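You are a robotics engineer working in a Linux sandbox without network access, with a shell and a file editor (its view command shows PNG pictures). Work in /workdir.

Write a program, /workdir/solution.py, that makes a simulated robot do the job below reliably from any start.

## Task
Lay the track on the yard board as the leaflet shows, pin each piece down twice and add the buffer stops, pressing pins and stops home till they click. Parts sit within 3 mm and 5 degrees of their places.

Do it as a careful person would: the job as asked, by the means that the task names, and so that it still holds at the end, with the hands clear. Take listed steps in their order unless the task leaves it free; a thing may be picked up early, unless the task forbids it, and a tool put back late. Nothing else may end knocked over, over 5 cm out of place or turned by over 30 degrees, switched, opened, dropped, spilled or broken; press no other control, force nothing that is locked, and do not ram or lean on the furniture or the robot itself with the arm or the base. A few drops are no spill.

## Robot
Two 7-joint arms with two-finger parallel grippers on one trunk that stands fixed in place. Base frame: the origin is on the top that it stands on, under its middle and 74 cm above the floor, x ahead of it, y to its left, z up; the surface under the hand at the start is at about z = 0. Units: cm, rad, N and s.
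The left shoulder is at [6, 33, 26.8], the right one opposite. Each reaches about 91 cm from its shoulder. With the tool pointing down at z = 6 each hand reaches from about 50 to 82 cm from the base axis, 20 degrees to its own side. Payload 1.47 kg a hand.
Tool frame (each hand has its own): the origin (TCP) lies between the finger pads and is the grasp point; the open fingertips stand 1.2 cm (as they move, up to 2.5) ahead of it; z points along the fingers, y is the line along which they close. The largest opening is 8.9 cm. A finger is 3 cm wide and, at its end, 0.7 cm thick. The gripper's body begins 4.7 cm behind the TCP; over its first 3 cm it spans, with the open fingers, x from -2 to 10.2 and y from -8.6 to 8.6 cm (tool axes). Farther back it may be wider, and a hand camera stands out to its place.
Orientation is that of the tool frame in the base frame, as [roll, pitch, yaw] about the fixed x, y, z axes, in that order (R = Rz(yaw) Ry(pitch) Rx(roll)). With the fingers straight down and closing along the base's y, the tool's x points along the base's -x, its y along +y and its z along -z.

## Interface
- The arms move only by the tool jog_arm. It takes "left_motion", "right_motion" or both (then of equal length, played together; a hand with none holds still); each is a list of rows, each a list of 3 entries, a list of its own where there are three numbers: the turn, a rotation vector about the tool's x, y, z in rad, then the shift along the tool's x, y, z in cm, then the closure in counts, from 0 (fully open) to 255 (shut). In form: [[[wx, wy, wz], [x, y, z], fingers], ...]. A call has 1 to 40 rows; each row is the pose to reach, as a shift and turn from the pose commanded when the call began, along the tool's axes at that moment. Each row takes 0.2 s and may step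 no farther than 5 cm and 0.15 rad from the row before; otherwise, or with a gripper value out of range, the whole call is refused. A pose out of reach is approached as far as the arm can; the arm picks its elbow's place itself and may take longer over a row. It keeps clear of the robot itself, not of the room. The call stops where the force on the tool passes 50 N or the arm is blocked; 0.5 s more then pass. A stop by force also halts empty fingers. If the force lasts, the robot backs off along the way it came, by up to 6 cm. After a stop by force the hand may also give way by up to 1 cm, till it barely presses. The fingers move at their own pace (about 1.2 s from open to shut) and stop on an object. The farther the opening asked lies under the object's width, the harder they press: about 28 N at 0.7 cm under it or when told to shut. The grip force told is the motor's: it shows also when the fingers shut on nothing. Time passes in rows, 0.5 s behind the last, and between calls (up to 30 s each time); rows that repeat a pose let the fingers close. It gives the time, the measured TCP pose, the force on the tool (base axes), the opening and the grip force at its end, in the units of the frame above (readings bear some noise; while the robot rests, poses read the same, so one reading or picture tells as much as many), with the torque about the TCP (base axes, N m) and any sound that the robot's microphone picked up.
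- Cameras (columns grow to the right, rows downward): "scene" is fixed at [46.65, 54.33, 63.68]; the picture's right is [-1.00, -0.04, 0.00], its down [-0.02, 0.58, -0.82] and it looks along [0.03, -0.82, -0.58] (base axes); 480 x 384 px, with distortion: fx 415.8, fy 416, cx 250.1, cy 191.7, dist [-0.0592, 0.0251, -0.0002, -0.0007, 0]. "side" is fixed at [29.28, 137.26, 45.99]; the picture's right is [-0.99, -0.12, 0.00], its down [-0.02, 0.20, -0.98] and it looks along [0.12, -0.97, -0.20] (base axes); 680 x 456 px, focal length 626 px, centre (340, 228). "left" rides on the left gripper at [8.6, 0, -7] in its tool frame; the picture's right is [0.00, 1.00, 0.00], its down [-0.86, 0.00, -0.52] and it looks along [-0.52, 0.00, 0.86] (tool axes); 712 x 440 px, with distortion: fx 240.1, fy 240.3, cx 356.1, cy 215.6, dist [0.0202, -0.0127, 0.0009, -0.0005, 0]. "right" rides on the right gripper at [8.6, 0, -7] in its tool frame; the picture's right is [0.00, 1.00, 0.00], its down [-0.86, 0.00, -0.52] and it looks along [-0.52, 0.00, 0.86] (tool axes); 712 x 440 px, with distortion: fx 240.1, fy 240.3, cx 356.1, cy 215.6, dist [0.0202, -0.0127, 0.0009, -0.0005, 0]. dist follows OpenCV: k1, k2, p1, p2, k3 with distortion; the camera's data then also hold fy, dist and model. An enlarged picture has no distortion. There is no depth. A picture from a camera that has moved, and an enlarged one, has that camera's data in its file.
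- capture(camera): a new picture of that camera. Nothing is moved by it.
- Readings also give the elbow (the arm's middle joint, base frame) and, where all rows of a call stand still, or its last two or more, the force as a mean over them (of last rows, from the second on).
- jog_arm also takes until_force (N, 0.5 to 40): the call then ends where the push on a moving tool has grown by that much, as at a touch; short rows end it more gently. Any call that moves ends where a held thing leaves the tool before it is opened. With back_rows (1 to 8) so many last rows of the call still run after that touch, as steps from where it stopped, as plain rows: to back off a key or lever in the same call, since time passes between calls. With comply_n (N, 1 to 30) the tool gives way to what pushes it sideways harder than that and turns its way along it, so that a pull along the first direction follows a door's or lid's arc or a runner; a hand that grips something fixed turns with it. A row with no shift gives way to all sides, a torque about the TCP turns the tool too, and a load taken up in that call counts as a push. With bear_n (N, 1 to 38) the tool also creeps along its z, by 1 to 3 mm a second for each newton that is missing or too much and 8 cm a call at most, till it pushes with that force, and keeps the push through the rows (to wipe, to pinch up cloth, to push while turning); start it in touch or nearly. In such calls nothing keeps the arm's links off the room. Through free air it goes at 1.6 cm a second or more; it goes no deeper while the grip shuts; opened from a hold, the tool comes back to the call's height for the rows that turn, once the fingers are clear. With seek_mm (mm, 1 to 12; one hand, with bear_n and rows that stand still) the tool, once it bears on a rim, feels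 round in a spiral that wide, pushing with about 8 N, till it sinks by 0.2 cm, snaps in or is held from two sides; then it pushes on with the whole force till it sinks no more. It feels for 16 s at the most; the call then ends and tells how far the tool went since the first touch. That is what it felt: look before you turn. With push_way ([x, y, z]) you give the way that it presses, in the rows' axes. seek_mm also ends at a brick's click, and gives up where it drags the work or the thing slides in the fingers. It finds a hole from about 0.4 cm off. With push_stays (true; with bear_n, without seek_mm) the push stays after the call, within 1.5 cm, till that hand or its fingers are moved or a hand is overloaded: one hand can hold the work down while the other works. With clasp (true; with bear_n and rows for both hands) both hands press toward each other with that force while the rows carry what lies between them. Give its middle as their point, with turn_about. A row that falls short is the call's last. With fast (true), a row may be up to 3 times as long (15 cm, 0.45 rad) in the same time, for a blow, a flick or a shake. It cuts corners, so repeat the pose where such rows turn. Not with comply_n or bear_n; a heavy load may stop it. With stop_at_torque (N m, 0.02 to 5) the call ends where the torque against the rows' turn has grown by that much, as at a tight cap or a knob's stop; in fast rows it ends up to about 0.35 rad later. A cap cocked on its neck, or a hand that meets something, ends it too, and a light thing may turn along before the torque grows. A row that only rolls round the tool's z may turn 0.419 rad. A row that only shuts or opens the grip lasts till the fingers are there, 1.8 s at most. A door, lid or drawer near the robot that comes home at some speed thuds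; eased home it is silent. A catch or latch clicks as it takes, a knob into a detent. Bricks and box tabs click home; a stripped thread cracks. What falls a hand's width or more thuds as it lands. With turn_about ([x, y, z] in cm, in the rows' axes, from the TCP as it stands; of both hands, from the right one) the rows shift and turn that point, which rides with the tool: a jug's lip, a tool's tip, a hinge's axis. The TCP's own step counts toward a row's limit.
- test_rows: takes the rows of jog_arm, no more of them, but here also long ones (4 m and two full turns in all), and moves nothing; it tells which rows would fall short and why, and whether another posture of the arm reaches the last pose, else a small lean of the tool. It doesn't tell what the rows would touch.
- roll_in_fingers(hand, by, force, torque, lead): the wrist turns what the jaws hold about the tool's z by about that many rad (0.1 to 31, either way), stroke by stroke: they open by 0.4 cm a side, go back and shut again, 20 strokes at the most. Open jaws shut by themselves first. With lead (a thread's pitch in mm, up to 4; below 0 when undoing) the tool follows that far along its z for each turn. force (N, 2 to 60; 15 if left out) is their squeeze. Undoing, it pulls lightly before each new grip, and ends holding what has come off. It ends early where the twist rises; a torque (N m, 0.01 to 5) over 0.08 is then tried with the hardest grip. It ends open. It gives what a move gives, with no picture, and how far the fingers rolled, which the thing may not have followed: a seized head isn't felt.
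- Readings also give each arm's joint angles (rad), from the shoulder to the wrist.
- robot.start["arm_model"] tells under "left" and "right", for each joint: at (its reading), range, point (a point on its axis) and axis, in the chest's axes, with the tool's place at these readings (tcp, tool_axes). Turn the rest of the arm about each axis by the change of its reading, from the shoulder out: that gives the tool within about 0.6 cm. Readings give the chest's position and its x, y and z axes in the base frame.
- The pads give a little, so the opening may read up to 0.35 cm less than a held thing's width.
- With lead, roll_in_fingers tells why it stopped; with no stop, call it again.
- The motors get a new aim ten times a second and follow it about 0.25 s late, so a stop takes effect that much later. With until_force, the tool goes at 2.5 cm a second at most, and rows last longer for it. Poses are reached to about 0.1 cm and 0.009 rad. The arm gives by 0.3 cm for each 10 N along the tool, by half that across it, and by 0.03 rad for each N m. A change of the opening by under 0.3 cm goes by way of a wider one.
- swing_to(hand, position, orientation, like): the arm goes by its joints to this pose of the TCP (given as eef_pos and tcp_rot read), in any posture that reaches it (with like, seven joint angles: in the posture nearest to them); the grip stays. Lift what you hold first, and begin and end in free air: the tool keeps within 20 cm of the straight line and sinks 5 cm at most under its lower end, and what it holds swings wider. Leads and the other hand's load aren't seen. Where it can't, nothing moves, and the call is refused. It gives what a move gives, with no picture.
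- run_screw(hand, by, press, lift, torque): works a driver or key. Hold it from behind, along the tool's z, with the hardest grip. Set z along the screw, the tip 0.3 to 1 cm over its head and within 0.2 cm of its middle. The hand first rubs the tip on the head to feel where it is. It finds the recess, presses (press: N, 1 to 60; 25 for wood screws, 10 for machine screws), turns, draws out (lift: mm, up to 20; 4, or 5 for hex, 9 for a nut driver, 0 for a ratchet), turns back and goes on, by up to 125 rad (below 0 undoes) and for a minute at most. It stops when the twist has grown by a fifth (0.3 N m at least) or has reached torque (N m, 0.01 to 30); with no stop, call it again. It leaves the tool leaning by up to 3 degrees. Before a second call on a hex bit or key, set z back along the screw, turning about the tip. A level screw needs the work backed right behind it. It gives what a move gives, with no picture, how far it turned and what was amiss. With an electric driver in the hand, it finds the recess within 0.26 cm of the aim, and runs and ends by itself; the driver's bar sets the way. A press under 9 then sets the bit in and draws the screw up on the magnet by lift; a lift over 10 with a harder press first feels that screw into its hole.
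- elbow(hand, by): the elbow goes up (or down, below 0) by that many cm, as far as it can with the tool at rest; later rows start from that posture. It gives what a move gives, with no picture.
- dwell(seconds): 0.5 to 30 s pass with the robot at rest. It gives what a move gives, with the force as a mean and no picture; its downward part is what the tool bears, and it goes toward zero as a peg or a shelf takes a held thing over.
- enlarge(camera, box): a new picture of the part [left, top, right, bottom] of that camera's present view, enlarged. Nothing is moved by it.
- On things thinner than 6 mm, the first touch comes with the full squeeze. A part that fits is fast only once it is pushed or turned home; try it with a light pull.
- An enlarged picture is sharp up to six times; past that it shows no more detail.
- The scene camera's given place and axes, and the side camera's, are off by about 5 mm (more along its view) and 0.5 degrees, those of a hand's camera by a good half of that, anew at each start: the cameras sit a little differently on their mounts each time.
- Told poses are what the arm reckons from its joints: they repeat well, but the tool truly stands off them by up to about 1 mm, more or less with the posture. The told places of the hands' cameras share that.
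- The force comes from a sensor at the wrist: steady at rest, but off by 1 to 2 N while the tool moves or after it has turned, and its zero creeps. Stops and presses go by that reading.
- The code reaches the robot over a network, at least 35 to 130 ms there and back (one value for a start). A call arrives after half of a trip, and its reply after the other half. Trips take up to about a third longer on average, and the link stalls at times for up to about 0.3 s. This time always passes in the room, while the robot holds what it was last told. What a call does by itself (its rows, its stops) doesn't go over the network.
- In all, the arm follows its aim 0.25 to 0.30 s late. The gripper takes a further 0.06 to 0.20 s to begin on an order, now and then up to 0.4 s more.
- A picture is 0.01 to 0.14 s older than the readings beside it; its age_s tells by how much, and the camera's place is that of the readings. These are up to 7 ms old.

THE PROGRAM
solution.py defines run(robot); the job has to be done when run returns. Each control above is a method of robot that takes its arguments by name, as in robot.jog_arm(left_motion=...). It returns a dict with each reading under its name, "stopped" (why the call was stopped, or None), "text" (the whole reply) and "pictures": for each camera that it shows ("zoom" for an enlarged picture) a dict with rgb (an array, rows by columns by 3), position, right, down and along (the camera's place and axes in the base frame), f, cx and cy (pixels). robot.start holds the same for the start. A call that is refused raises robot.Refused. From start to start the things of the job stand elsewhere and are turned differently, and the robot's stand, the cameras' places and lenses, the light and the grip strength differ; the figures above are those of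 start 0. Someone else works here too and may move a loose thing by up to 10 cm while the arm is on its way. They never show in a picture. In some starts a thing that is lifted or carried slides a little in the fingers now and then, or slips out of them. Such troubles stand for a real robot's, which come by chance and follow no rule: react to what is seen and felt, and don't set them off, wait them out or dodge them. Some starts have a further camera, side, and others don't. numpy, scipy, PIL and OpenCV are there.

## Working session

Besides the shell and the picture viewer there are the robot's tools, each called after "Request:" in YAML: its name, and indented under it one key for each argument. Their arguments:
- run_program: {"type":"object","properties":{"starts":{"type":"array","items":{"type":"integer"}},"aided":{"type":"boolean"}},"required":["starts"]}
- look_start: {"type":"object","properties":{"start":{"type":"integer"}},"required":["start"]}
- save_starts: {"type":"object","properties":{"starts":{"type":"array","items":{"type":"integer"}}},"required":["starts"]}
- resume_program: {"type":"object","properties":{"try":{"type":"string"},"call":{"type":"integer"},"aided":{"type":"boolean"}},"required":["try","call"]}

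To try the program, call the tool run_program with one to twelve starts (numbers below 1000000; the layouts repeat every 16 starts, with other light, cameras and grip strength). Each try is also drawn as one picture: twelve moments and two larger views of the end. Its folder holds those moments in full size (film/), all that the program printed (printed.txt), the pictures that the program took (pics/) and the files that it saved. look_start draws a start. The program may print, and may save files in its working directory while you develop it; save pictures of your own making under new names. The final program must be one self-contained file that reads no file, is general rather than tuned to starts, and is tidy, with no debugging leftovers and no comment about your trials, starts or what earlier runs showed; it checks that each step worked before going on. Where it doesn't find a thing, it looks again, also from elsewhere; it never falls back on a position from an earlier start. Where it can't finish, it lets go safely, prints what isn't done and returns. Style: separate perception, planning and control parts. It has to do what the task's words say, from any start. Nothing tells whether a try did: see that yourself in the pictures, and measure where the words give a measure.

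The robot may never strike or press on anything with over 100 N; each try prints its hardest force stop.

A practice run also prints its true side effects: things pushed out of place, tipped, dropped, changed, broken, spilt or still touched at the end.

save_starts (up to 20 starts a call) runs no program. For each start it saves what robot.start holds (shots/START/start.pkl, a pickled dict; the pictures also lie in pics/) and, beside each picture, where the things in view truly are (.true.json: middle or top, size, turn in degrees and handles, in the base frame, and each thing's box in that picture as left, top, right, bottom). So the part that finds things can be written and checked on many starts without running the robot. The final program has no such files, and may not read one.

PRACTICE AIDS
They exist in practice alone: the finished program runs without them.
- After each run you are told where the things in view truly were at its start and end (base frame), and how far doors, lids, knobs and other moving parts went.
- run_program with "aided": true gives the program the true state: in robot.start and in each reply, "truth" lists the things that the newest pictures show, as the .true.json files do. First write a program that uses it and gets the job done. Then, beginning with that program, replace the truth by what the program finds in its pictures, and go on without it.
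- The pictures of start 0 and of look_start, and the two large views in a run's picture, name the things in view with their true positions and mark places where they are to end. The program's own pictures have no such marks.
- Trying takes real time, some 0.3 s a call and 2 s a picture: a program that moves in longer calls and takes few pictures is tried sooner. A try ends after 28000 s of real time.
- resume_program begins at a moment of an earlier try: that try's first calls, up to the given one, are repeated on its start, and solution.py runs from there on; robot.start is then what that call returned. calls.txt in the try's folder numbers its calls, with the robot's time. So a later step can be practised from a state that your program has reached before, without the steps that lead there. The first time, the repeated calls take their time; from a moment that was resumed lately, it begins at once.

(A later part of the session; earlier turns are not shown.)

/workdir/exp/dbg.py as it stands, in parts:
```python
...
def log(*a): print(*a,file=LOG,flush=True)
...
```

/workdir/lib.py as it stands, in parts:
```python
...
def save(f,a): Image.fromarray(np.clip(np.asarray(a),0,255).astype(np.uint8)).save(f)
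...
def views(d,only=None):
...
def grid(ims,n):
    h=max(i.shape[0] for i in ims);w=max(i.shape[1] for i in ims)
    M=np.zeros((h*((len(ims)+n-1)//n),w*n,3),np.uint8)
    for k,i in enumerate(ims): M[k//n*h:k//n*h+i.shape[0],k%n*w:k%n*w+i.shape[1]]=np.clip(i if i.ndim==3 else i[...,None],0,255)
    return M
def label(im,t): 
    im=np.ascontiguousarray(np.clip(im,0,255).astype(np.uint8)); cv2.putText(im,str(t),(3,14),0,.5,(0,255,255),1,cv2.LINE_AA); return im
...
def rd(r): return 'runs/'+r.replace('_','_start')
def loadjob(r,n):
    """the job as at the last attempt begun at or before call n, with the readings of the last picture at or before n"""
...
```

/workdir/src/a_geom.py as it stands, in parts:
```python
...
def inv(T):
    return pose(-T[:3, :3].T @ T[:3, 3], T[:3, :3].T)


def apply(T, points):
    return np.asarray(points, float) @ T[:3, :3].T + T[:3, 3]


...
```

Request:
run_program:
  starts: [48,51,52,53,54,56,57,58,59,60,61,62]
  aided: true

```text
start 48: the program ran to its end; ended at 1254 s after 800 calls; force stops 0; side effects: none; picture: runs/027_start48/film.png
truly, at the start (base frame, cm): yard board middle [47.4, -41.7, 1.6], turned 135.0 degrees; ballasted track point middle [51.8, -20.9, 1.8], turned 135.0 degrees; ballasted straight track middle [83.7, -49.0, 1.8], turned 134.0 degrees; ballasted straight track middle [70.1, -35.2, 1.8], turned 134.0 degrees; ballasted curved track middle [65.1, -40.1, 1.8], turned 134.0 degrees; ballasted straight track middle [78.7, -53.9, 1.8], turned 134.0 degrees; push pin middle [17.7, -7.6, 0.6], turned -118.0 degrees; push pin middle [27.0, -3.3, 0.6], turned -128.0 degrees; push pin middle [41.4, -3.1, 1.2], turned 147.0 degrees; push pin middle [28.8, 7.6, 0.6], turned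 78.0 degrees; push pin middle [42.8, 1.2, 0.6], turned -20.0 degrees; push pin middle [60.0, -15.0, 0.6], turned -55.0 degrees; push pin middle [30.7, -13.1, 0.6], turned 147.0 degrees; push pin middle [45.7, -26.2, 1.6], turned 5.0 degrees; push pin middle [54.6, -31.5, 1.2], turned -177.0 degrees; push pin middle [45.8, -9.1, 1.2], turned 0.0 degrees
truly, at the end (base frame, cm): yard board middle [47.3, -41.7, 1.6], turned 135.0 degrees; ballasted track point middle [61.1, -52.8, 2.6], turned 135.0 degrees; ballasted straight track middle [33.9, -32.9, 2.6], turned -45.0 degrees; ballasted straight track middle [50.5, -40.0, 2.6], turned 135.0 degrees; ballasted curved track middle [46.7, -43.9, 2.6], turned 146.0 degrees; ballasted straight track middle [38.6, -28.2, 2.6], turned -44.0 degrees; push pin middle [66.6, -56.1, 3.1], turned 75.0 degrees; push pin middle [34.4, -24.1, 3.1], turned 47.0 degrees; push pin middle [58.2, -47.7, 3.1], turned 76.0 degrees; push pin middle [54.7, -44.2, 3.1], turned 105.0 degrees; push pin middle [46.3, -35.9, 3.1], turned 100.0 degrees; push pin middle [38.1, -37.1, 3.1], turned 19.0 degrees; push pin middle [42.8, -32.4, 3.1], turned 21.0 degrees; push pin middle [24.9, 5.0, 1.6], turned 165.0 degrees; push pin middle [41.7, -40.6, 3.1], turned 26.0 degrees; push pin middle [51.8, -47.3, 3.1], turned 50.0 degrees
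Giving up: the pin does not go into its place
Not done: 1 x pin, 2 x stop
800 calls 0 troubles

start 51: the program ran to its end; ended at 1622 s after 1020 calls; force stops 0; side effects: none; picture: runs/027_start51/film.png
truly, at the start (base frame, cm): yard board middle [43.9, -31.1, 1.6], turned 135.0 degrees; ballasted track point middle [48.2, -10.3, 1.8], turned 135.0 degrees; ballasted straight track middle [82.6, -37.2, 1.8], turned 139.0 degrees; ballasted straight track middle [67.9, -24.6, 1.8], turned 139.0 degrees; ballasted curved track middle [63.3, -29.9, 1.8], turned 139.0 degrees; ballasted straight track middle [78.0, -42.5, 1.8], turned 139.0 degrees; push pin middle [19.6, 1.0, 0.6], turned -175.0 degrees; push pin middle [31.6, 7.5, 1.2], turned 44.0 degrees; push pin middle [25.5, 0.2, 0.6], turned 91.0 degrees; push pin middle [42.0, 10.2, 0.6], turned 150.0 degrees; push pin middle [16.8, 9.7, 0.6], turned 156.0 degrees; push pin middle [60.0, -6.6, 0.6], turned 113.0 degrees; push pin middle [30.8, 12.0, 1.2], turned 118.0 degrees; push pin middle [16.2, -8.5, 0.6], turned -136.0 degrees; push pin middle [19.6, 12.2, 0.6], turned 3.0 degrees; push pin middle [37.7, 2.8, 1.2], turned -172.0 degrees
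truly, at the end (base frame, cm): yard board middle [43.5, -31.3, 1.6], turned 136.0 degrees; ballasted track point middle [57.4, -42.3, 2.6], turned 136.0 degrees; ballasted straight track middle [30.0, -22.7, 2.6], turned -44.0 degrees; ballasted straight track middle [46.7, -29.6, 2.6], turned 136.0 degrees; ballasted curved track middle [42.9, -33.6, 2.6], turned 147.0 degrees; ballasted straight track middle [34.7, -18.0, 2.6], turned -44.0 degrees; push pin middle [54.4, -37.2, 3.1], turned 79.0 degrees; push pin middle [24.4, -1.8, 0.6], turned 61.0 degrees; push pin middle [42.5, -25.5, 3.1], turned 15.0 degrees; push pin middle [62.9, -45.4, 3.1], turned -105.0 degrees; push pin middle [30.5, -13.8, 3.1], turned -85.0 degrees; push pin middle [50.9, -33.7, 3.1], turned -164.0 degrees; push pin middle [34.2, -26.8, 3.1], turned 163.0 degrees; push pin middle [37.9, -30.2, 3.1], turned -21.0 degrees; push pin middle [38.9, -22.1, 3.1], turned 55.0 degrees; push pin middle [48.0, -36.8, 3.1], turned 75.0 degrees
Giving up: the pin does not go into its place
Not done: 1 x pin
1020 calls 10 troubles

start 52: the program ran to its end; ended at 956 s after 599 calls; force stops 0; side effects: yard pin7 on the floor; picture: runs/027_start52/film.png
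truly, at the start (base frame, cm): yard board middle [43.9, -31.1, 1.6], turned 135.0 degrees; ballasted track point middle [48.2, -10.3, 1.8], turned 135.0 degrees; ballasted straight track middle [81.4, -36.9, 1.8], turned 137.0 degrees; ballasted straight track middle [67.4, -23.5, 1.8], turned 137.0 degrees; ballasted curved track middle [62.5, -28.6, 1.8], turned 137.0 degrees; ballasted straight track middle [76.6, -41.9, 1.8], turned 137.0 degrees; push pin middle [56.5, -11.0, 1.3], turned 87.0 degrees; push pin middle [59.8, -7.8, 0.6], turned -53.0 degrees; push pin middle [10.7, 0.6, 0.6], turned -37.0 degrees; push pin middle [35.3, 16.1, 0.6], turned 115.0 degrees; push pin middle [17.0, 12.4, 0.6], turned 33.0 degrees; push pin middle [48.9, -2.3, 1.2], turned 31.0 degrees; push pin middle [61.7, -11.2, 0.6], turned -31.0 degrees; push pin middle [45.4, 4.7, 1.6], turned 171.0 degrees; push pin middle [26.3, 10.0, 0.6], turned -145.0 degrees; push pin middle [37.2, 13.3, 0.6], turned 9.0 degrees
truly, at the end (base frame, cm): yard board middle [43.6, -31.2, 1.6], turned 135.0 degrees; ballasted track point middle [57.4, -42.2, 2.6], turned 135.0 degrees; ballasted straight track middle [30.1, -22.4, 2.6], turned -45.0 degrees; ballasted straight track middle [46.8, -29.6, 2.6], turned 135.0 degrees; ballasted curved track middle [43.0, -33.5, 2.6], turned 146.0 degrees; ballasted straight track middle [34.9, -17.8, 2.6], turned 135.0 degrees; push pin middle [56.5, -11.0, 1.3], turned 87.0 degrees; push pin middle [62.9, -45.4, 3.1], turned 75.0 degrees; push pin middle [10.7, 0.6, 0.6], turned -37.0 degrees; push pin middle [46.5, -13.0, 1.2], turned 150.0 degrees; push pin middle [54.5, -37.1, 3.1], turned 108.0 degrees; push pin middle [39.1, -21.9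, 3.1], turned 11.0 degrees; push pin middle [49.5, -35.6, -73.4], turned -24.0 degrees; push pin middle [30.7, -13.6, 3.1], turned -134.0 degrees; push pin middle [51.0, -33.7, 3.1], turned 20.0 degrees; push pin middle [42.6, -25.4, 3.1], turned 50.0 degrees
Giving up: the pin does not go into its place
Not done: 4 x pin, 2 x stop
599 calls 16 troubles

start 53: the program ran to its end; ended at 1156 s after 654 calls; force stops 0; side effects: none; picture: runs/027_start53/film.png
truly, at the start (base frame, cm): yard board middle [47.4, -41.7, 1.6], turned 135.0 degrees; ballasted track point middle [51.8, -20.9, 1.8], turned 135.0 degrees; ballasted straight track middle [85.3, -47.9, 1.8], turned 132.0 degrees; ballasted straight track middle [72.3, -33.5, 1.8], turned 132.0 degrees; ballasted curved track middle [67.1, -38.2, 1.8], turned 132.0 degrees; ballasted straight track middle [80.1, -52.6, 1.8], turned 132.0 degrees; push pin middle [44.5, -25.5, 0.6], turned 59.0 degrees; push pin middle [32.7, 3.7, 0.6], turned -16.0 degrees; push pin middle [42.8, 1.7, 0.6], turned 16.0 degrees; push pin middle [50.8, -27.8, 1.2], turned -161.0 degrees; push pin middle [27.5, -13.6, 0.6], turned 144.0 degrees; push pin middle [52.9, -7.2, 0.6], turned -120.0 degrees; push pin middle [36.9, -3.3, 1.2], turned 45.0 degrees; push pin middle [41.1, -20.0, 0.7], turned -46.0 degrees; push pin middle [37.1, -13.4, 2.5], turned 153.0 degrees; push pin middle [20.3, -9.5, 0.6], turned 104.0 degrees
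truly, at the end (base frame, cm): yard board middle [47.3, -41.8, 1.6], turned 135.0 degrees; ballasted track point middle [61.1, -52.9, 2.6], turned 135.0 degrees; ballasted straight track middle [33.8, -33.1, 2.6], turned -45.0 degrees; ballasted straight track middle [50.5, -40.1, 2.6], turned 135.0 degrees; ballasted curved track middle [46.6, -44.1, 2.6], turned 147.0 degrees; ballasted straight track middle [38.6, -28.3, 2.6], turned -45.0 degrees; push pin middle [44.4, -25.6, 0.6], turned 56.0 degrees; push pin middle [42.8, -32.5, 3.1], turned 9.0 degrees; push pin middle [46.3, -35.9, 3.1], turned 71.0 degrees; push pin middle [39.7, -22.0, 1.6], turned 30.0 degrees; push pin middle [54.6, -44.3, 3.1], turned 76.0 degrees; push pin middle [66.5, -56.1, 3.1], turned 13.0 degrees; push pin middle [34.4, -24.2, 3.1], turned 14.0 degrees; push pin middle [38.6, -20.9, 1.6], turned -63.0 degrees; push pin middle [51.7, -47.3, 3.1], turned 105.0 degrees; push pin middle [58.1, -47.8, 3.1], turned 80.0 degrees
Giving up: the pin does not go into its place
Not done: 3 x pin, 2 x stop
654 calls 17 troubles

start 54: the program ran to its end; ended at 1325 s after 862 calls; force stops 0; side effects: none; picture: runs/027_start54/film.png
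truly, at the start (base frame, cm): yard board middle [43.9, -31.1, 1.6], turned 135.0 degrees; ballasted track point middle [48.2, -10.3, 1.8], turned 135.0 degrees; ballasted straight track middle [80.5, -37.7, 1.8], turned 133.0 degrees; ballasted straight track middle [67.1, -23.7, 1.8], turned 133.0 degrees; ballasted curved track middle [62.1, -28.5, 1.8], turned 133.0 degrees; ballasted straight track middle [75.4, -42.6, 1.8], turned 133.0 degrees; push pin middle [54.8, -1.5, 0.6], turned -144.0 degrees; push pin middle [27.9, -1.7, 0.6], turned -154.0 degrees; push pin middle [39.6, 0.8, 1.2], turned 71.0 degrees; push pin middle [17.6, 7.4, 0.6], turned 24.0 degrees; push pin middle [22.1, -4.6, 0.6], turned 178.0 degrees; push pin middle [35.9, 8.4, 1.7], turned -107.0 degrees; push pin middle [33.1, 6.5, 1.2], turned 41.0 degrees; push pin middle [55.9, -8.0, 1.2], turned -23.0 degrees; push pin middle [44.2, 9.1, 0.6], turned -123.0 degrees; push pin middle [27.8, 15.3, 0.6], turned 118.0 degrees
truly, at the end (base frame, cm): yard board middle [43.6, -31.2, 1.6], turned 136.0 degrees; ballasted track point middle [57.4, -42.2, 2.6], turned 136.0 degrees; ballasted straight track middle [30.1, -22.6, 2.6], turned -44.0 degrees; ballasted straight track middle [46.8, -29.6, 2.6], turned 136.0 degrees; ballasted curved track middle [43.0, -33.5, 2.6], turned 147.0 degrees; ballasted straight track middle [34.8, -17.9, 2.6], turned 136.0 degrees; push pin middle [51.0, -33.7, 3.1], turned 106.0 degrees; push pin middle [30.6, -13.7, 3.1], turned 11.0 degrees; push pin middle [34.3, -26.7, 3.1], turned -19.0 degrees; push pin middle [39.0, -22.0, 3.1], turned 7.0 degrees; push pin middle [42.5, -25.4, 3.1], turned -16.0 degrees; push pin middle [38.0, -30.2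, 3.1], turned -15.0 degrees; push pin middle [25.9, -18.5, 3.1], turned -33.0 degrees; push pin middle [63.0, -45.4, 3.1], turned 75.0 degrees; push pin middle [54.5, -37.1, 3.1], turned 73.0 degrees; push pin middle [48.1, -36.8, 3.1], turned 74.0 degrees
Giving up: the stop does not go into its place
Not done: 1 x stop
862 calls 13 troubles

start 56: the program ran to its end; ended at 1217 s after 762 calls; force stops 0; side effects: none; picture: runs/027_start56/film.png
truly, at the start (base frame, cm): yard board middle [43.9, -31.1, 1.6], turned 135.0 degrees; ballasted track point middle [48.2, -10.3, 1.8], turned 135.0 degrees; ballasted straight track middle [81.2, -37.9, 1.8], turned 135.0 degrees; ballasted straight track middle [67.5, -24.2, 1.8], turned 135.0 degrees; ballasted curved track middle [62.5, -29.1, 1.8], turned 135.0 degrees; ballasted straight track middle [76.2, -42.8, 1.8], turned 135.0 degrees; push pin middle [50.2, -2.3, 1.2], turned -101.0 degrees; push pin middle [57.5, -17.2, 0.6], turned -47.0 degrees; push pin middle [16.5, 2.0, 0.6], turned -45.0 degrees; push pin middle [18.3, -11.1, 0.6], turned -29.0 degrees; push pin middle [10.9, -2.0, 0.6], turned 174.0 degrees; push pin middle [22.8, -1.0, 0.6], turned 24.0 degrees; push pin middle [43.7, 7.2, 0.6], turned 77.0 degrees; push pin middle [43.9, -13.7, 1.2], turned 166.0 degrees; push pin middle [37.7, 1.4, 1.2], turned 69.0 degrees; push pin middle [24.3, 11.7, 0.6], turned -22.0 degrees
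truly, at the end (base frame, cm): yard board middle [43.5, -30.9, 1.6], turned 135.0 degrees; ballasted track point middle [57.3, -42.0, 2.6], turned 135.0 degrees; ballasted straight track middle [30.1, -22.2, 2.6], turned -45.0 degrees; ballasted straight track middle [46.7, -29.3, 2.6], turned 135.0 degrees; ballasted curved track middle [42.9, -33.2, 2.6], turned 146.0 degrees; ballasted straight track middle [34.8, -17.5, 2.6], turned 135.0 degrees; push pin middle [62.8, -45.2, 3.1], turned 102.0 degrees; push pin middle [25.9, -18.1, 3.1], turned -19.0 degrees; push pin middle [30.6, -13.3, 3.1], turned 47.0 degrees; push pin middle [54.4, -36.9, 3.1], turned 106.0 degrees; push pin middle [48.0, -36.5, 3.1], turned 71.0 degrees; push pin middle [39.0, -21.6, 3.1], turned 48.0 degrees; push pin middle [37.9, -29.8, 3.1], turned 16.0 degrees; push pin middle [50.9, -33.4, 3.1], turned 104.0 degrees; push pin middle [34.3, -26.4, 3.1], turned -75.0 degrees; push pin middle [42.5, -25.1, 3.1], turned 52.0 degrees
Done.
762 calls 0 troubles

start 57: the program ran to its end; ended at 1255 s after 849 calls; force stops 0; side effects: none; picture: runs/027_start57/film.png
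truly, at the start (base frame, cm): yard board middle [47.4, -41.7, 1.6], turned 135.0 degrees; ballasted track point middle [51.8, -20.9, 1.8], turned 135.0 degrees; ballasted straight track middle [86.0, -47.5, 1.8], turned 140.0 degrees; ballasted straight track middle [71.2, -35.0, 1.8], turned 140.0 degrees; ballasted curved track middle [66.7, -40.3, 1.8], turned 140.0 degrees; ballasted straight track middle [81.5, -52.9, 1.8], turned 140.0 degrees; push pin middle [44.9, -0.6, 0.6], turned 0.0 degrees; push pin middle [62.6, -20.5, 0.6], turned 54.0 degrees; push pin middle [49.5, -10.0, 1.2], turned 47.0 degrees; push pin middle [53.0, -30.5, 1.2], turned -153.0 degrees; push pin middle [13.1, -0.3, 0.6], turned 133.0 degrees; push pin middle [37.0, -0.4, 1.7], turned 66.0 degrees; push pin middle [43.6, -11.3, 1.2], turned 63.0 degrees; push pin middle [23.1, 5.0, 0.6], turned 47.0 degrees; push pin middle [27.7, -15.9, 0.6], turned 75.0 degrees; push pin middle [26.1, -14.0, 0.6], turned -129.0 degrees
truly, at the end (base frame, cm): yard board middle [47.3, -41.7, 1.6], turned 135.0 degrees; ballasted track point middle [61.0, -52.9, 2.6], turned 135.0 degrees; ballasted straight track middle [33.8, -33.1, 2.6], turned -45.0 degrees; ballasted straight track middle [50.4, -40.1, 2.6], turned 135.0 degrees; ballasted curved track middle [46.6, -44.0, 2.6], turned 147.0 degrees; ballasted straight track middle [38.5, -28.3, 2.6], turned -45.0 degrees; push pin middle [66.5, -56.0, 3.1], turned 44.0 degrees; push pin middle [41.6, -40.6, 3.1], turned -17.0 degrees; push pin middle [46.2, -35.9, 3.1], turned 78.0 degrees; push pin middle [38.0, -37.2, 3.1], turned 25.0 degrees; push pin middle [51.7, -47.3, 3.1], turned 83.0 degrees; push pin middle [34.3,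 -24.1, 3.1], turned 15.0 degrees; push pin middle [29.6, -28.9, 3.1], turned -20.0 degrees; push pin middle [42.7, -32.5, 3.1], turned 48.0 degrees; push pin middle [54.6, -44.2, 3.1], turned 108.0 degrees; push pin middle [58.1, -47.7, 3.1], turned -105.0 degrees
Done.
849 calls 13 troubles

start 58: the program ran to its end; ended at 1571 s after 976 calls; force stops 0; side effects: none; picture: runs/027_start58/film.png
truly, at the start (base frame, cm): yard board middle [36.8, -31.1, 1.6], turned 135.0 degrees; ballasted track point middle [41.2, -10.3, 1.8], turned 135.0 degrees; ballasted straight track middle [75.5, -37.3, 1.8], turned 135.0 degrees; ballasted straight track middle [61.9, -23.5, 1.8], turned 135.0 degrees; ballasted curved track middle [56.9, -28.4, 1.8], turned 135.0 degrees; ballasted straight track middle [70.5, -42.2, 1.8], turned 135.0 degrees; push pin middle [33.7, 10.6, 0.6], turned 46.0 degrees; push pin middle [16.1, -5.1, 0.6], turned -26.0 degrees; push pin middle [27.8, 11.4, 1.3], turned -161.0 degrees; push pin middle [13.0, -0.7, 0.6], turned 156.0 degrees; push pin middle [40.0, 2.2, 0.6], turned 114.0 degrees; push pin middle [53.0, -9.8, 0.6], turned 79.0 degrees; push pin middle [36.1, 9.8, 0.6], turned -119.0 degrees; push pin middle [49.0, -4.4, 0.6], turned 78.0 degrees; push pin middle [34.3, -13.0, 1.2], turned 129.0 degrees; push pin middle [17.6, 7.0, 1.2], turned 141.0 degrees
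truly, at the end (base frame, cm): yard board middle [36.6, -31.2, 1.6], turned 135.0 degrees; ballasted track point middle [50.4, -42.3, 2.6], turned 135.0 degrees; ballasted straight track middle [23.2, -22.4, 2.6], turned -45.0 degrees; ballasted straight track middle [39.8, -29.5, 2.6], turned 135.0 degrees; ballasted curved track middle [36.0, -33.4, 2.6], turned 147.0 degrees; ballasted straight track middle [27.9, -17.7, 2.6], turned 135.0 degrees; push pin middle [47.5, -37.2, 3.1], turned -14.0 degrees; push pin middle [44.0, -33.7, 3.1], turned 13.0 degrees; push pin middle [27.4, -26.6, 3.1], turned -17.0 degrees; push pin middle [32.1, -21.9, 3.1], turned 11.0 degrees; push pin middle [31.0, -30.0, 3.1], turned -75.0 degrees; push pin middle [41.1, -36.8, 3.1], turned 15.0 degrees; push pin middle [55.8, -45.5, 3.1], turned 74.0 degrees; push pin middle [35.6, -25.3, 3.1], turned 3.0 degrees; push pin middle [41.1, -9.7, 1.2], turned 149.0 degrees; push pin middle [23.8, -13.5, 3.1], turned 76.0 degrees
Giving up: the pin does not go into its place
Not done: 1 x pin, 2 x stop
976 calls 10 troubles

start 59: the program ran to its end; ended at 1437 s after 920 calls; force stops 0; side effects: none; picture: runs/027_start59/film.png
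truly, at the start (base frame, cm): yard board middle [47.4, -41.7, 1.6], turned 135.0 degrees; ballasted track point middle [51.8, -20.9, 1.8], turned 135.0 degrees; ballasted straight track middle [85.3, -48.8, 1.8], turned 132.0 degrees; ballasted straight track middle [72.4, -34.3, 1.8], turned 132.0 degrees; ballasted curved track middle [67.2, -38.9, 1.8], turned 132.0 degrees; ballasted straight track middle [80.1, -53.4, 1.8], turned 132.0 degrees; push pin middle [54.4, -15.6, 1.2], turned 147.0 degrees; push pin middle [52.3, -7.8, 0.6], turned -52.0 degrees; push pin middle [53.2, -29.8, 1.2], turned 45.0 degrees; push pin middle [42.1, -3.2, 1.2], turned -155.0 degrees; push pin middle [27.8, -11.0, 0.6], turned -32.0 degrees; push pin middle [45.7, -0.5, 0.6], turned 158.0 degrees; push pin middle [35.6, -4.4, 2.4], turned -159.0 degrees; push pin middle [18.5, -14.4, 0.6], turned -22.0 degrees; push pin middle [54.5, -10.3, 0.6], turned 132.0 degrees; push pin middle [43.1, 4.2, 0.6], turned -92.0 degrees
truly, at the end (base frame, cm): yard board middle [47.2, -41.7, 1.6], turned 135.0 degrees; ballasted track point middle [61.0, -52.8, 2.6], turned 135.0 degrees; ballasted straight track middle [33.7, -33.0, 2.6], turned -45.0 degrees; ballasted straight track middle [50.4, -40.1, 2.6], turned 135.0 degrees; ballasted curved track middle [46.6, -44.0, 2.6], turned 147.0 degrees; ballasted straight track middle [38.4, -28.3, 2.6], turned -45.0 degrees; push pin middle [51.7, -47.3, 3.1], turned 49.0 degrees; push pin middle [58.1, -47.7, 3.1], turned 41.0 degrees; push pin middle [41.5, -40.6, 3.1], turned 17.0 degrees; push pin middle [37.9, -37.2, 3.1], turned -16.0 degrees; push pin middle [42.7, -32.5, 3.1], turned 18.0 degrees; push pin middle [29.6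, -28.9, 3.1], turned 17.0 degrees; push pin middle [54.6, -44.2, 3.1], turned 76.0 degrees; push pin middle [46.2, -35.9, 3.1], turned 73.0 degrees; push pin middle [34.3, -24.1, 3.1], turned 47.0 degrees; push pin middle [66.5, -56.0, 3.1], turned 44.0 degrees
Giving up: the stop does not go into its place
Not done: 2 x stop
920 calls 13 troubles

start 60: the program ran to its end; ended at 916 s after 595 calls; force stops 0; side effects: yard bits tipped; yard pin3 on the floor; yard pin8 is still touched; yard pin10 is still touched; yard bits does not stay where it was left; picture: runs/027_start60/film.png
truly, at the start (base frame, cm): yard board middle [47.4, -41.7, 1.6], turned 135.0 degrees; ballasted track point middle [51.8, -20.9, 1.8], turned 135.0 degrees; ballasted straight track middle [85.4, -48.5, 1.8], turned 131.0 degrees; ballasted straight track middle [72.7, -33.8, 1.8], turned 131.0 degrees; ballasted curved track middle [67.4, -38.4, 1.8], turned 131.0 degrees; ballasted straight track middle [80.2, -53.1, 1.8], turned 131.0 degrees; push pin middle [47.6, -2.1, 0.6], turned 67.0 degrees; push pin middle [45.7, 0.1, 0.6], turned -64.0 degrees; push pin middle [49.5, -28.1, 1.2], turned 53.0 degrees; push pin middle [30.2, -4.3, 2.5], turned 18.0 degrees; push pin middle [21.1, -4.6, 0.6], turned -48.0 degrees; push pin middle [24.7, 6.1, 0.6], turned -10.0 degrees; push pin middle [48.3, -24.7, 1.2], turned -31.0 degrees; push pin middle [36.6, -13.9, 2.5], turned -117.0 degrees; push pin middle [39.1, -0.5, 1.5], turned 135.0 degrees; push pin middle [39.9, -3.4, 1.2], turned -11.0 degrees
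truly, at the end (base frame, cm): yard board middle [47.3, -41.7, 1.6], turned 135.0 degrees; ballasted track point middle [61.0, -52.9, 2.6], turned 135.0 degrees; ballasted straight track middle [33.9, -33.1, 2.6], turned -45.0 degrees; ballasted straight track middle [50.5, -40.1, 2.6], turned 135.0 degrees; ballasted curved track middle [46.7, -44.0, 2.6], turned 146.0 degrees; ballasted straight track middle [38.6, -28.3, 2.6], turned -45.0 degrees; push pin middle [42.8, -32.5, 3.1], turned 50.0 degrees; push pin middle [54.7, -44.3, 3.1], turned 77.0 degrees; push pin middle [110.5, 12.6, -73.4], turned 84.0 degrees; push pin middle [43.6, -51.8, 13.9], turned 85.0 degrees; push pin middle [66.6, -56.0, 3.1], turned 75.0 degrees; push pin middle [58.2, -47.7, 3.1], turned 46.0 degrees; push pin middle [34.4, -24.1, 3.1], turned 1.0 degrees; push pin middle [54.7, -48.1, 17.2], turned 148.0 degrees; push pin middle [46.3, -35.9, 3.1], turned -109.0 degrees; push pin middle [36.1, 34.9, 18.0], turned -90.0 degrees
Giving up: the pin does not go into its place
Not done: 4 x pin, 2 x stop
591 calls 68 troubles

start 61: the program ran to its end; ended at 1196 s after 773 calls; force stops 0; side effects: none; picture: runs/027_start61/film.png
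truly, at the start (base frame, cm): yard board middle [43.9, -31.1, 1.6], turned 135.0 degrees; ballasted track point middle [48.2, -10.3, 1.8], turned 135.0 degrees; ballasted straight track middle [81.2, -36.9, 1.8], turned 137.0 degrees; ballasted straight track middle [67.0, -23.6, 1.8], turned 137.0 degrees; ballasted curved track middle [62.3, -28.8, 1.8], turned 137.0 degrees; ballasted straight track middle [76.5, -42.0, 1.8], turned 137.0 degrees; push pin middle [36.6, 15.9, 0.6], turned -162.0 degrees; push pin middle [42.1, 7.5, 0.6], turned -141.0 degrees; push pin middle [55.2, -4.5, 0.6], turned -174.0 degrees; push pin middle [62.3, -8.0, 0.6], turned -12.0 degrees; push pin middle [26.8, 15.6, 0.6], turned -66.0 degrees; push pin middle [20.2, 1.0, 0.6], turned 94.0 degrees; push pin middle [35.4, 5.5, 1.2], turned 178.0 degrees; push pin middle [22.7, 9.2, 0.6], turned -23.0 degrees; push pin middle [24.0, 14.8, 0.6], turned 42.0 degrees; push pin middle [52.8, -2.8, 0.6], turned -62.0 degrees
truly, at the end (base frame, cm): yard board middle [43.8, -31.2, 1.6], turned 135.0 degrees; ballasted track point middle [57.6, -42.2, 2.6], turned 135.0 degrees; ballasted straight track middle [30.4, -22.4, 2.6], turned -45.0 degrees; ballasted straight track middle [46.9, -29.5, 2.6], turned 135.0 degrees; ballasted curved track middle [43.3, -33.5, 2.6], turned 146.0 degrees; ballasted straight track middle [35.0, -17.7, 2.6], turned 135.0 degrees; push pin middle [51.1, -33.7, 3.1], turned 74.0 degrees; push pin middle [42.7, -25.3, 3.1], turned 17.0 degrees; push pin middle [55.2, -4.5, 0.6], turned -174.0 degrees; push pin middle [63.0, -45.5, 3.1], turned 67.0 degrees; push pin middle [21.2, 0.5, 0.6], turned -1.0 degrees; push pin middle [39.2, -21.9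, 3.1], turned 15.0 degrees; push pin middle [35.4, 5.5, 1.2], turned 178.0 degrees; push pin middle [54.6, -37.1, 3.1], turned 69.0 degrees; push pin middle [24.0, 14.8, 0.6], turned 42.0 degrees; push pin middle [53.2, -2.0, 0.6], turned -82.0 degrees
Giving up: the pin does not go into its place
Not done: 5 x pin, 2 x stop
772 calls 11 troubles

start 62: the program ran to its end; ended at 956 s after 601 calls; force stops 0; side effects: none; picture: runs/027_start62/film.png
truly, at the start (base frame, cm): yard board middle [47.4, -41.7, 1.6], turned 135.0 degrees; ballasted track point middle [51.8, -20.9, 1.8], turned 135.0 degrees; ballasted straight track middle [85.2, -48.0, 1.8], turned 138.0 degrees; ballasted straight track middle [70.7, -35.1, 1.8], turned 138.0 degrees; ballasted curved track middle [66.1, -40.3, 1.8], turned 138.0 degrees; ballasted straight track middle [80.6, -53.2, 1.8], turned 138.0 degrees; push pin middle [29.2, -11.9, 0.6], turned -3.0 degrees; push pin middle [52.3, -32.7, 0.6], turned 38.0 degrees; push pin middle [20.1, -7.6, 0.6], turned 139.0 degrees; push pin middle [41.3, -17.9, 1.2], turned 88.0 degrees; push pin middle [53.8, -8.6, 0.6], turned 10.0 degrees; push pin middle [46.5, -3.7, 0.6], turned -53.0 degrees; push pin middle [41.9, -23.5, 0.6], turned -96.0 degrees; push pin middle [46.7, -23.1, 1.2], turned 155.0 degrees; push pin middle [51.0, -5.3, 0.6], turned 30.0 degrees; push pin middle [59.3, -16.3, 1.6], turned 132.0 degrees
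truly, at the end (base frame, cm): yard board middle [47.3, -41.7, 1.6], turned 135.0 degrees; ballasted track point middle [61.1, -52.9, 2.6], turned 135.0 degrees; ballasted straight track middle [34.0, -33.1, 2.6], turned -45.0 degrees; ballasted straight track middle [50.5, -40.1, 2.6], turned 135.0 degrees; ballasted curved track middle [46.8, -44.0, 2.6], turned 146.0 degrees; ballasted straight track middle [38.6, -28.3, 2.6], turned -45.0 degrees; push pin middle [42.8, -32.4, 3.1], turned 53.0 degrees; push pin middle [52.3, -32.7, 0.6], turned 38.0 degrees; push pin middle [66.5, -56.1, 3.1], turned 37.0 degrees; push pin middle [41.3, -17.9, 1.2], turned 88.0 degrees; push pin middle [46.3, -35.9, 3.1], turned 69.0 degrees; push pin middle [46.5, -3.7, 0.6], turned -53.0 degrees; push pin middle [41.9, -23.5, 0.6], turned -96.0 degrees; push pin middle [58.2, -47.7, 3.1], turned 76.0 degrees; push pin middle [54.7, -44.3, 3.1], turned 76.0 degrees; push pin middle [22.9, 4.9, 1.6], turned 108.0 degrees
Giving up: the pin does not go into its place
Not done: 5 x pin, 2 x stop
601 calls 0 troubles
```

```bash
cd /workdir; cat > tb <<'E'
#!/usr/bin/env python3
import sys,glob,re,os
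for d in sorted(glob.glob('runs/%s_start%s'%(sys.argv[1],sys.argv[2] if len(sys.argv)>2 else '*'))):
    out=[];n=0
    for l in open(d+'/log.txt'):
        if l.startswith('# '): n=l.split()[1]
        if l.startswith('!!'): out.append(l[3:].strip().replace('the ','')[:int(os.environ.get('W',60))])
        elif re.match('> (move_aside|press_home|pull_from|clear_round)',l): out.append(n+' '+re.sub(r'(\.\d)\d',r'\1',l[2:].strip().replace('move_aside  ','mv:').replace('pin',''))[:34])
    print('==',d[5:],len(out),'; '.join(out[:int(os.environ.get('N',12))]))
E
./tb 027
```

```text
== 027_start48 17 332 mv:(32.2,-9.0,0.6|101,0); 383 mv:(42.2,-12.5,0.6|-172,0); 437 mv:(23.6,-21.3,1.2|-46,0); 490 mv:(2.6,-12.7,1.2|138,0); 546 mv:(10.1,-27.0,0.6|-100,0); 599 mv:(12.1,-9.6,0.8|0,90); 618 mv:(47.0,-7.5,0.9|0,90); 634 mv:(45.2,-14.2,0.9|0,90); 652 mv:(51.1,-13.0,0.9|0,90); 670 mv:(48.9,-17.0,0.9|0,90); 686 mv:(47.4,-7.7,0.9|0,90); 702 mv:(45.4,-14.4,0.9|0,90)
== 027_start51 20 413 mv:(28.8,-19.9,1.2|143,0); 495 mv:(39.3,-21.8,1.2|73,0); 529 hand_over right hand lost pin; 540 mv:(7.7,-6.1,2.8|0,90); 563 pick something is in way over pin; 576 pick something is in way over pin; 589 pick something is in way over pin; 600 mv:(39.2,-7.7,0.6|-136,0); 656 pick something is in way over pin; 667 mv:(34.8,-18.5,1.2|-1,0); 786 mv:(21.5,4.0,3.9|0,90); 804 mv:(33.8,-7.3,0.6|-104,0)
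== 027_start52 23 119 pick left hand lost pin; 138 pick left hand lost pin; 292 set_piece right hand lost straight; 347 hand_over left hand lost pin; 359 mv:(45.9,1.8,0.6|-83,0); 359 clear_round  (45.9,1.8,0.6|-83,0) ; 359 clear_round no hand can get at pin; 365 mv:(42.2,-16.7,0.6|161,0); 422 mv:(35.4,-26.1,0.6|-36,0); 478 mv:(7.8,-19.9,1.2|139,0); 529 mv:(24.1,-26.4,1.0|0,90); 584 mv:(39.2,-27.9,0.6|70,0)
== 027_start53 25 108 pick pin has been moved; 386 pull_from_cork  Way(8.1 (27.2,-12.; 400 pull_from_cork right hand lost pin; 409 pull_from_cork  Way(8.1 (27.4,-12.; 423 pull_from_cork right hand lost pin; 434 inspect pin is not where it was; 444 mv:(33.7,-19.6,1.7|-8,0); 496 inspect pin is not where it was; 505 pull_from_cork  Way(8.1 (28.0,-12.; 536 inspect pin is not where it was; 546 inspect pin is not where it was; 556 inspect pin is not where it was
== 027_start54 15 377 pick left hand missed pin; 519 mv:(24.8,-19.7,1.2|26,0); 569 mv:(33.4,-18.9,1.2|-3,0); 655 pick stop has been moved; 673 pick stop has been moved; 691 pick stop has been moved; 709 pick stop has been moved; 727 pick stop has been moved; 745 pick stop has been moved; 763 pick stop has been moved; 781 pick stop has been moved; 799 pick stop has been moved
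== 027_start56 7 412 mv:(44.2,2.3,0.6|129,0); 464 mv:(26.5,-27.2,0.6|32,0); 513 mv:(26.5,-18.8,1.2|24,0); 563 mv:(0.1,-18.6,0.6|-92,0); 646 mv:stop(21.8,-28.2,1.3|83,80); 701 clear_round  stop(26.1,3.9,3.5|0,0; 705 mv:stop(26.5,3.7,3.3|-0,0)
== 027_start57 29 412 mv:(53.5,-5.7,0.6|88,0); 433 pick pin has been moved; 480 mv:(3.5,-25.8,0.6|9,0); 486 pick fingers do not get down round pin; 492 mv:(4.7,-12.0,1.2|162,0); 498 pick fingers do not get down round pin; 504 mv:(23.5,-18.9,1.2|18,0); 511 pick fingers do not get down round pin; 516 mv:(3.6,-25.8,0.6|9,0); 573 mv:(4.7,-12.1,1.2|162,0); 626 mv:(23.5,-19.0,1.2|18,0); 634 pick fingers do not get down round pin
== 027_start58 18 302 mv:(9.4,-27.8,0.6|32,0); 354 mv:(38.5,-5.4,0.6|110,0); 407 mv:(40.5,-14.1,1.2|96,0); 459 mv:(2.8,-26.8,0.6|34,0); 511 mv:(20.6,-26.3,0.6|51,0); 566 mv:(36.9,-24.2,1.2|152,0); 624 mv:(14.3,-11.8,1.2|84,0); 662 insert_pin right arm finds no clear way; 695 insert_pin right arm finds no clear way; 726 insert_pin right arm finds no clear way; 759 insert_pin right arm finds no clear way; 789 insert_pin right arm finds no clear way
== 027_start59 21 74 pick pin has been moved; 283 mv:(34.6,-17.9,3.3|0,90); 301 mv:(52.3,-11.6,0.6|46,0); 390 mv:(35.4,-7.0,0.6|-77,0); 441 mv:(17.0,-27.8,0.6|87,0); 492 mv:(9.9,-18.6,1.2|96,0); 549 mv:(3.5,-12.1,1.2|-0,0); 605 mv:(31.5,-23.4,1.2|160,0); 656 mv:(30.5,-28.4,0.6|113,0); 715 pick stop has been moved; 733 pick stop has been moved; 751 pick stop has been moved
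== 027_start60 75 442 mv:(27.2,-12.1,3.3|0,90); 457 inspect pin is not where it was; 466 inspect pin is not where it was; 476 inspect pin is not where it was; 486 mv:(50.6,-12.4,3.4|-148,84); 503 mv:(47.5,-8.5,3.2|-135,77); 518 mv:(50.5,-11.6,3.1|-146,60); 534 mv:(50.4,-12.3,5.8|-171,85); 551 mv:(46.5,-12.5,5.6|-138,66); 555 pick pin has been moved; 571 hand_over right arm finds no clear way; 572 put_down right arm finds no clear way
== 027_start61 14 303 mv:(29.1,-26.0,0.6|174,0); 352 mv:(38.8,-6.4,0.6|49,0); 404 mv:(44.7,-21.5,0.6|69,0); 444 insert_pin pin has slid in fingers; 477 insert_pin pin has slid in fingers; 508 insert_pin pin has slid in fingers; 540 insert_pin pin has slid in fingers; 571 insert_pin pin has slid in fingers; 604 insert_pin pin has slid in fingers; 635 insert_pin pin has slid in fingers; 669 insert_pin pin has slid in fingers; 700 insert_pin pin has slid in fingers
== 027_start62 13 343 mv:(33.6,-7.6,0.6|-48,0); 395 mv:(9.6,-26.3,0.9|0,90); 415 mv:(51.1,-10.8,0.9|0,90); 433 mv:(48.2,-9.2,0.9|0,90); 449 mv:(47.1,-11.8,0.8|0,90); 467 mv:(50.7,-15.6,0.9|0,90); 484 mv:(51.5,-11.6,0.8|0,90); 502 mv:(48.0,-7.8,0.9|0,90); 518 mv:(47.1,-12.0,0.8|0,90); 536 mv:(50.4,-15.7,0.9|0,90); 553 mv:(51.5,-11.7,0.8|0,90); 571 mv:(47.8,-8.2,0.9|0,90)
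```

```bash
cd /workdir && W=130 ./lg 027_48 618 634 | grep -v pic;  W=130 ./lg 027_53 392 401 | grep -v pic; W=130 ./lg 027_53 513 521 | grep -v pic; python3 - <<E
from lib import *
for r,n,p in (('027_60',442,(27.2,-12.1)),('027_59',283,(34.6,-17.9))):
    J=loadjob(r,n); print(J.scene.tray is None or apply(inv(J.scene.tray),J.near(*p).middle))
ims=[]
for r,ns in (('027_48',(632,634)),('027_60',(440,442)),('027_61',(443,476)),('027_54',(655,)),('027_59',(715,)),('027_57',(484,))):
    for n,v in views(rd(r),ns+tuple(k+1 for k in ns if r=='027_61')).items(): ims.append(label(cv2.resize(v.rgb,None,fx=.55,fy=.55),'%s %d'%(r,n)))
save('v/a.png',grid(ims,3))
E
grep -c NOTRAY runs/027_*/log.txt | tr '\n' ' '
```

```text
PAIR 616 618 x [19.88, -2.6, 1.81] 5 cpu0.3 pin(47.02,-7.59,0.99|0,90) doubts tray 
> move_aside  pin(47.02,-7.59,0.99|0,90)
# 619 swi l t944 [47.04 -7.6   8.68] F [-0.1  0.3 -0.4] w 1.89   
# 620 jog l t946 [46.98 -7.63  6.23] F [ 0.1  0.  -0.1] w 2.6 uf  
# 622 jog l t949 [46.95 -7.6   3.  ] F [0.1 0.1 0.1] w 2.6 uf  
# 623 jog l t951 [46.95 -7.6   3.01] F [-0.1  0.3  0.6] w 1.15   
# 624 jog l t953 [46.98 -7.58  9.12] F [ 0.  -0.2 -0.1] w 1.15   
> put_down  left
# 625 swi l t956 [47.51 -8.87  9.8 ] F [-0.8  1.6 -0.1] w 1.15   
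# 626 swi l t959 [ 44.84 -12.41   9.  ] F [-0.1  1.3 -1. ] w 1.15   
# 627 jog l t962 [ 44.79 -12.44   3.86] F [-0.1  0.2  0.2] w 1.15 uf  
# 628 jog l t964 [ 44.8  -12.42   2.86] F [0.2 0.6 0. ] w 1.15 uf  
# 629 jog l t966 [ 44.8  -12.42   2.86] F [ 0.1  0.5 -0.1] w 2.31   
# 630 jog l t968 [ 44.82 -12.39   9.08] F [0.  0.5 0.2] w 2.31   
STEP 14 call 630
> attempt  pin(50.09,-13.54,3.80|0,-90)
> find  
> inspect  pin(45.20,-13.92,1.56|105,0) left
> observe  [ 45.2 -13.9   1.6] r5 left pin(45.20,-13.92,1.56|105,0)
# 631 swi l t969 [40.09 -7.21 12.44] F [-0.2  0.3  0.1] w 2.31   
# 633 jog l t970 [50.51 -7.21 12.45] F [-1.   0.3 -0.2] w 2.31   
PAIR 632 634 x [25.35, 0.15, 1.56] 5 cpu0.2 pin(45.25,-14.20,0.97|0,90) doubts tray 
> move_aside  pin(45.25,-14.20,0.97|0,90)
# 392 jog l t620 [ 34.35 -17.67   4.94] F [ 0.4 -0.1  0.8] w 0.0 uf stopped in row 13 (left hand): the force on the tool changed b
# 393 jog l t624 [ 34.37 -17.68   4.91] F [-0.8  0.5 18.5] w 0.0   
# 394 jog r t625 [ 27.21 -12.62   7.15] F [-0.1 -0.1  0. ] w 2.52 uf  
# 396 jog r t628 [ 27.24 -12.58   5.44] F [-0.4 -0.4  0.2] w 2.52 uf  
# 397 jog r t630 [ 27.23 -12.52   5.46] F [-0.5 -2.7  0.6] w 1.19   
# 398 jog r t631 [ 27.15 -13.13  10.95] F [-0.4  0.  -0.2] w 0.0  stopped in row 5 (right hand): the held thing left the tool; the
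# 399 jog r t633 [ 27.16 -13.07  10.91] F [ 0.  -0.3 -0.2] w 2.66   
# 400 jog l t635 [ 34.72 -23.4   10.38] F [0.  0.3 0.5] w 0.0   
!! 400 pull_from_cork the right hand lost the pin
> recover  [ 27.14 -13.17   8.91]
> observe  [ 27.1 -13.2   1. ] r15
# 401 swi l t637 [ 60.77 -47.57  20.01] F [0.9 1.1 0.4] w 0.0   
# 513 jog r t845 [ 28.05 -12.08   7.89] F [ 0.  -0.3  0.1] w 2.63 uf  
# 515 jog r t848 [ 28.07 -12.15   6.14] F [ 0.  -0.2 -0.5] w 2.63 uf  
# 516 jog r t850 [ 28.07 -12.15   6.16] F [ 0.5  0.  -0.5] w 1.12   
# 517 jog r t851 [ 28.09 -12.07  10.55] F [ 0.  -0.3 -0.2] w 1.12   
# 518 jog l t853 [ 36.99 -23.75  10.3 ] F [-0.1 -0.4 -0.2] w 0.0   
# 519 swi l t856 [ 60.82 -47.56  20.05] F [0.9 0.4 0.6] w 0.0   
> insert_pin  right pin(-7.01,1.08,3.80|0,-90)
# 520 swi r t857 [ 15.57 -10.57  10.54] F [-0.2 -0.1 -0.1] w 1.12   
# 521 swi r t858 [ 3.14 -8.9  10.53] F [-0.4 -0.4  0.4] w 1.12   
[-3.909  2.81   3.2  ]
[ 3.55  -3.304  3.283]
runs/027_start48/log.txt:2 runs/027_start51/log.txt:2 runs/027_start52/log.txt:2 runs/027_start53/log.txt:2 runs/027_start54/log.txt:2 runs/027_start56/log.txt:2 runs/027_start57/log.txt:2 runs/027_start58/log.txt:2 runs/027_start59/log.txt:2 runs/027_start60/log.txt:2 runs/027_start61/log.txt:2 runs/027_start62/log.txt:2 
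```

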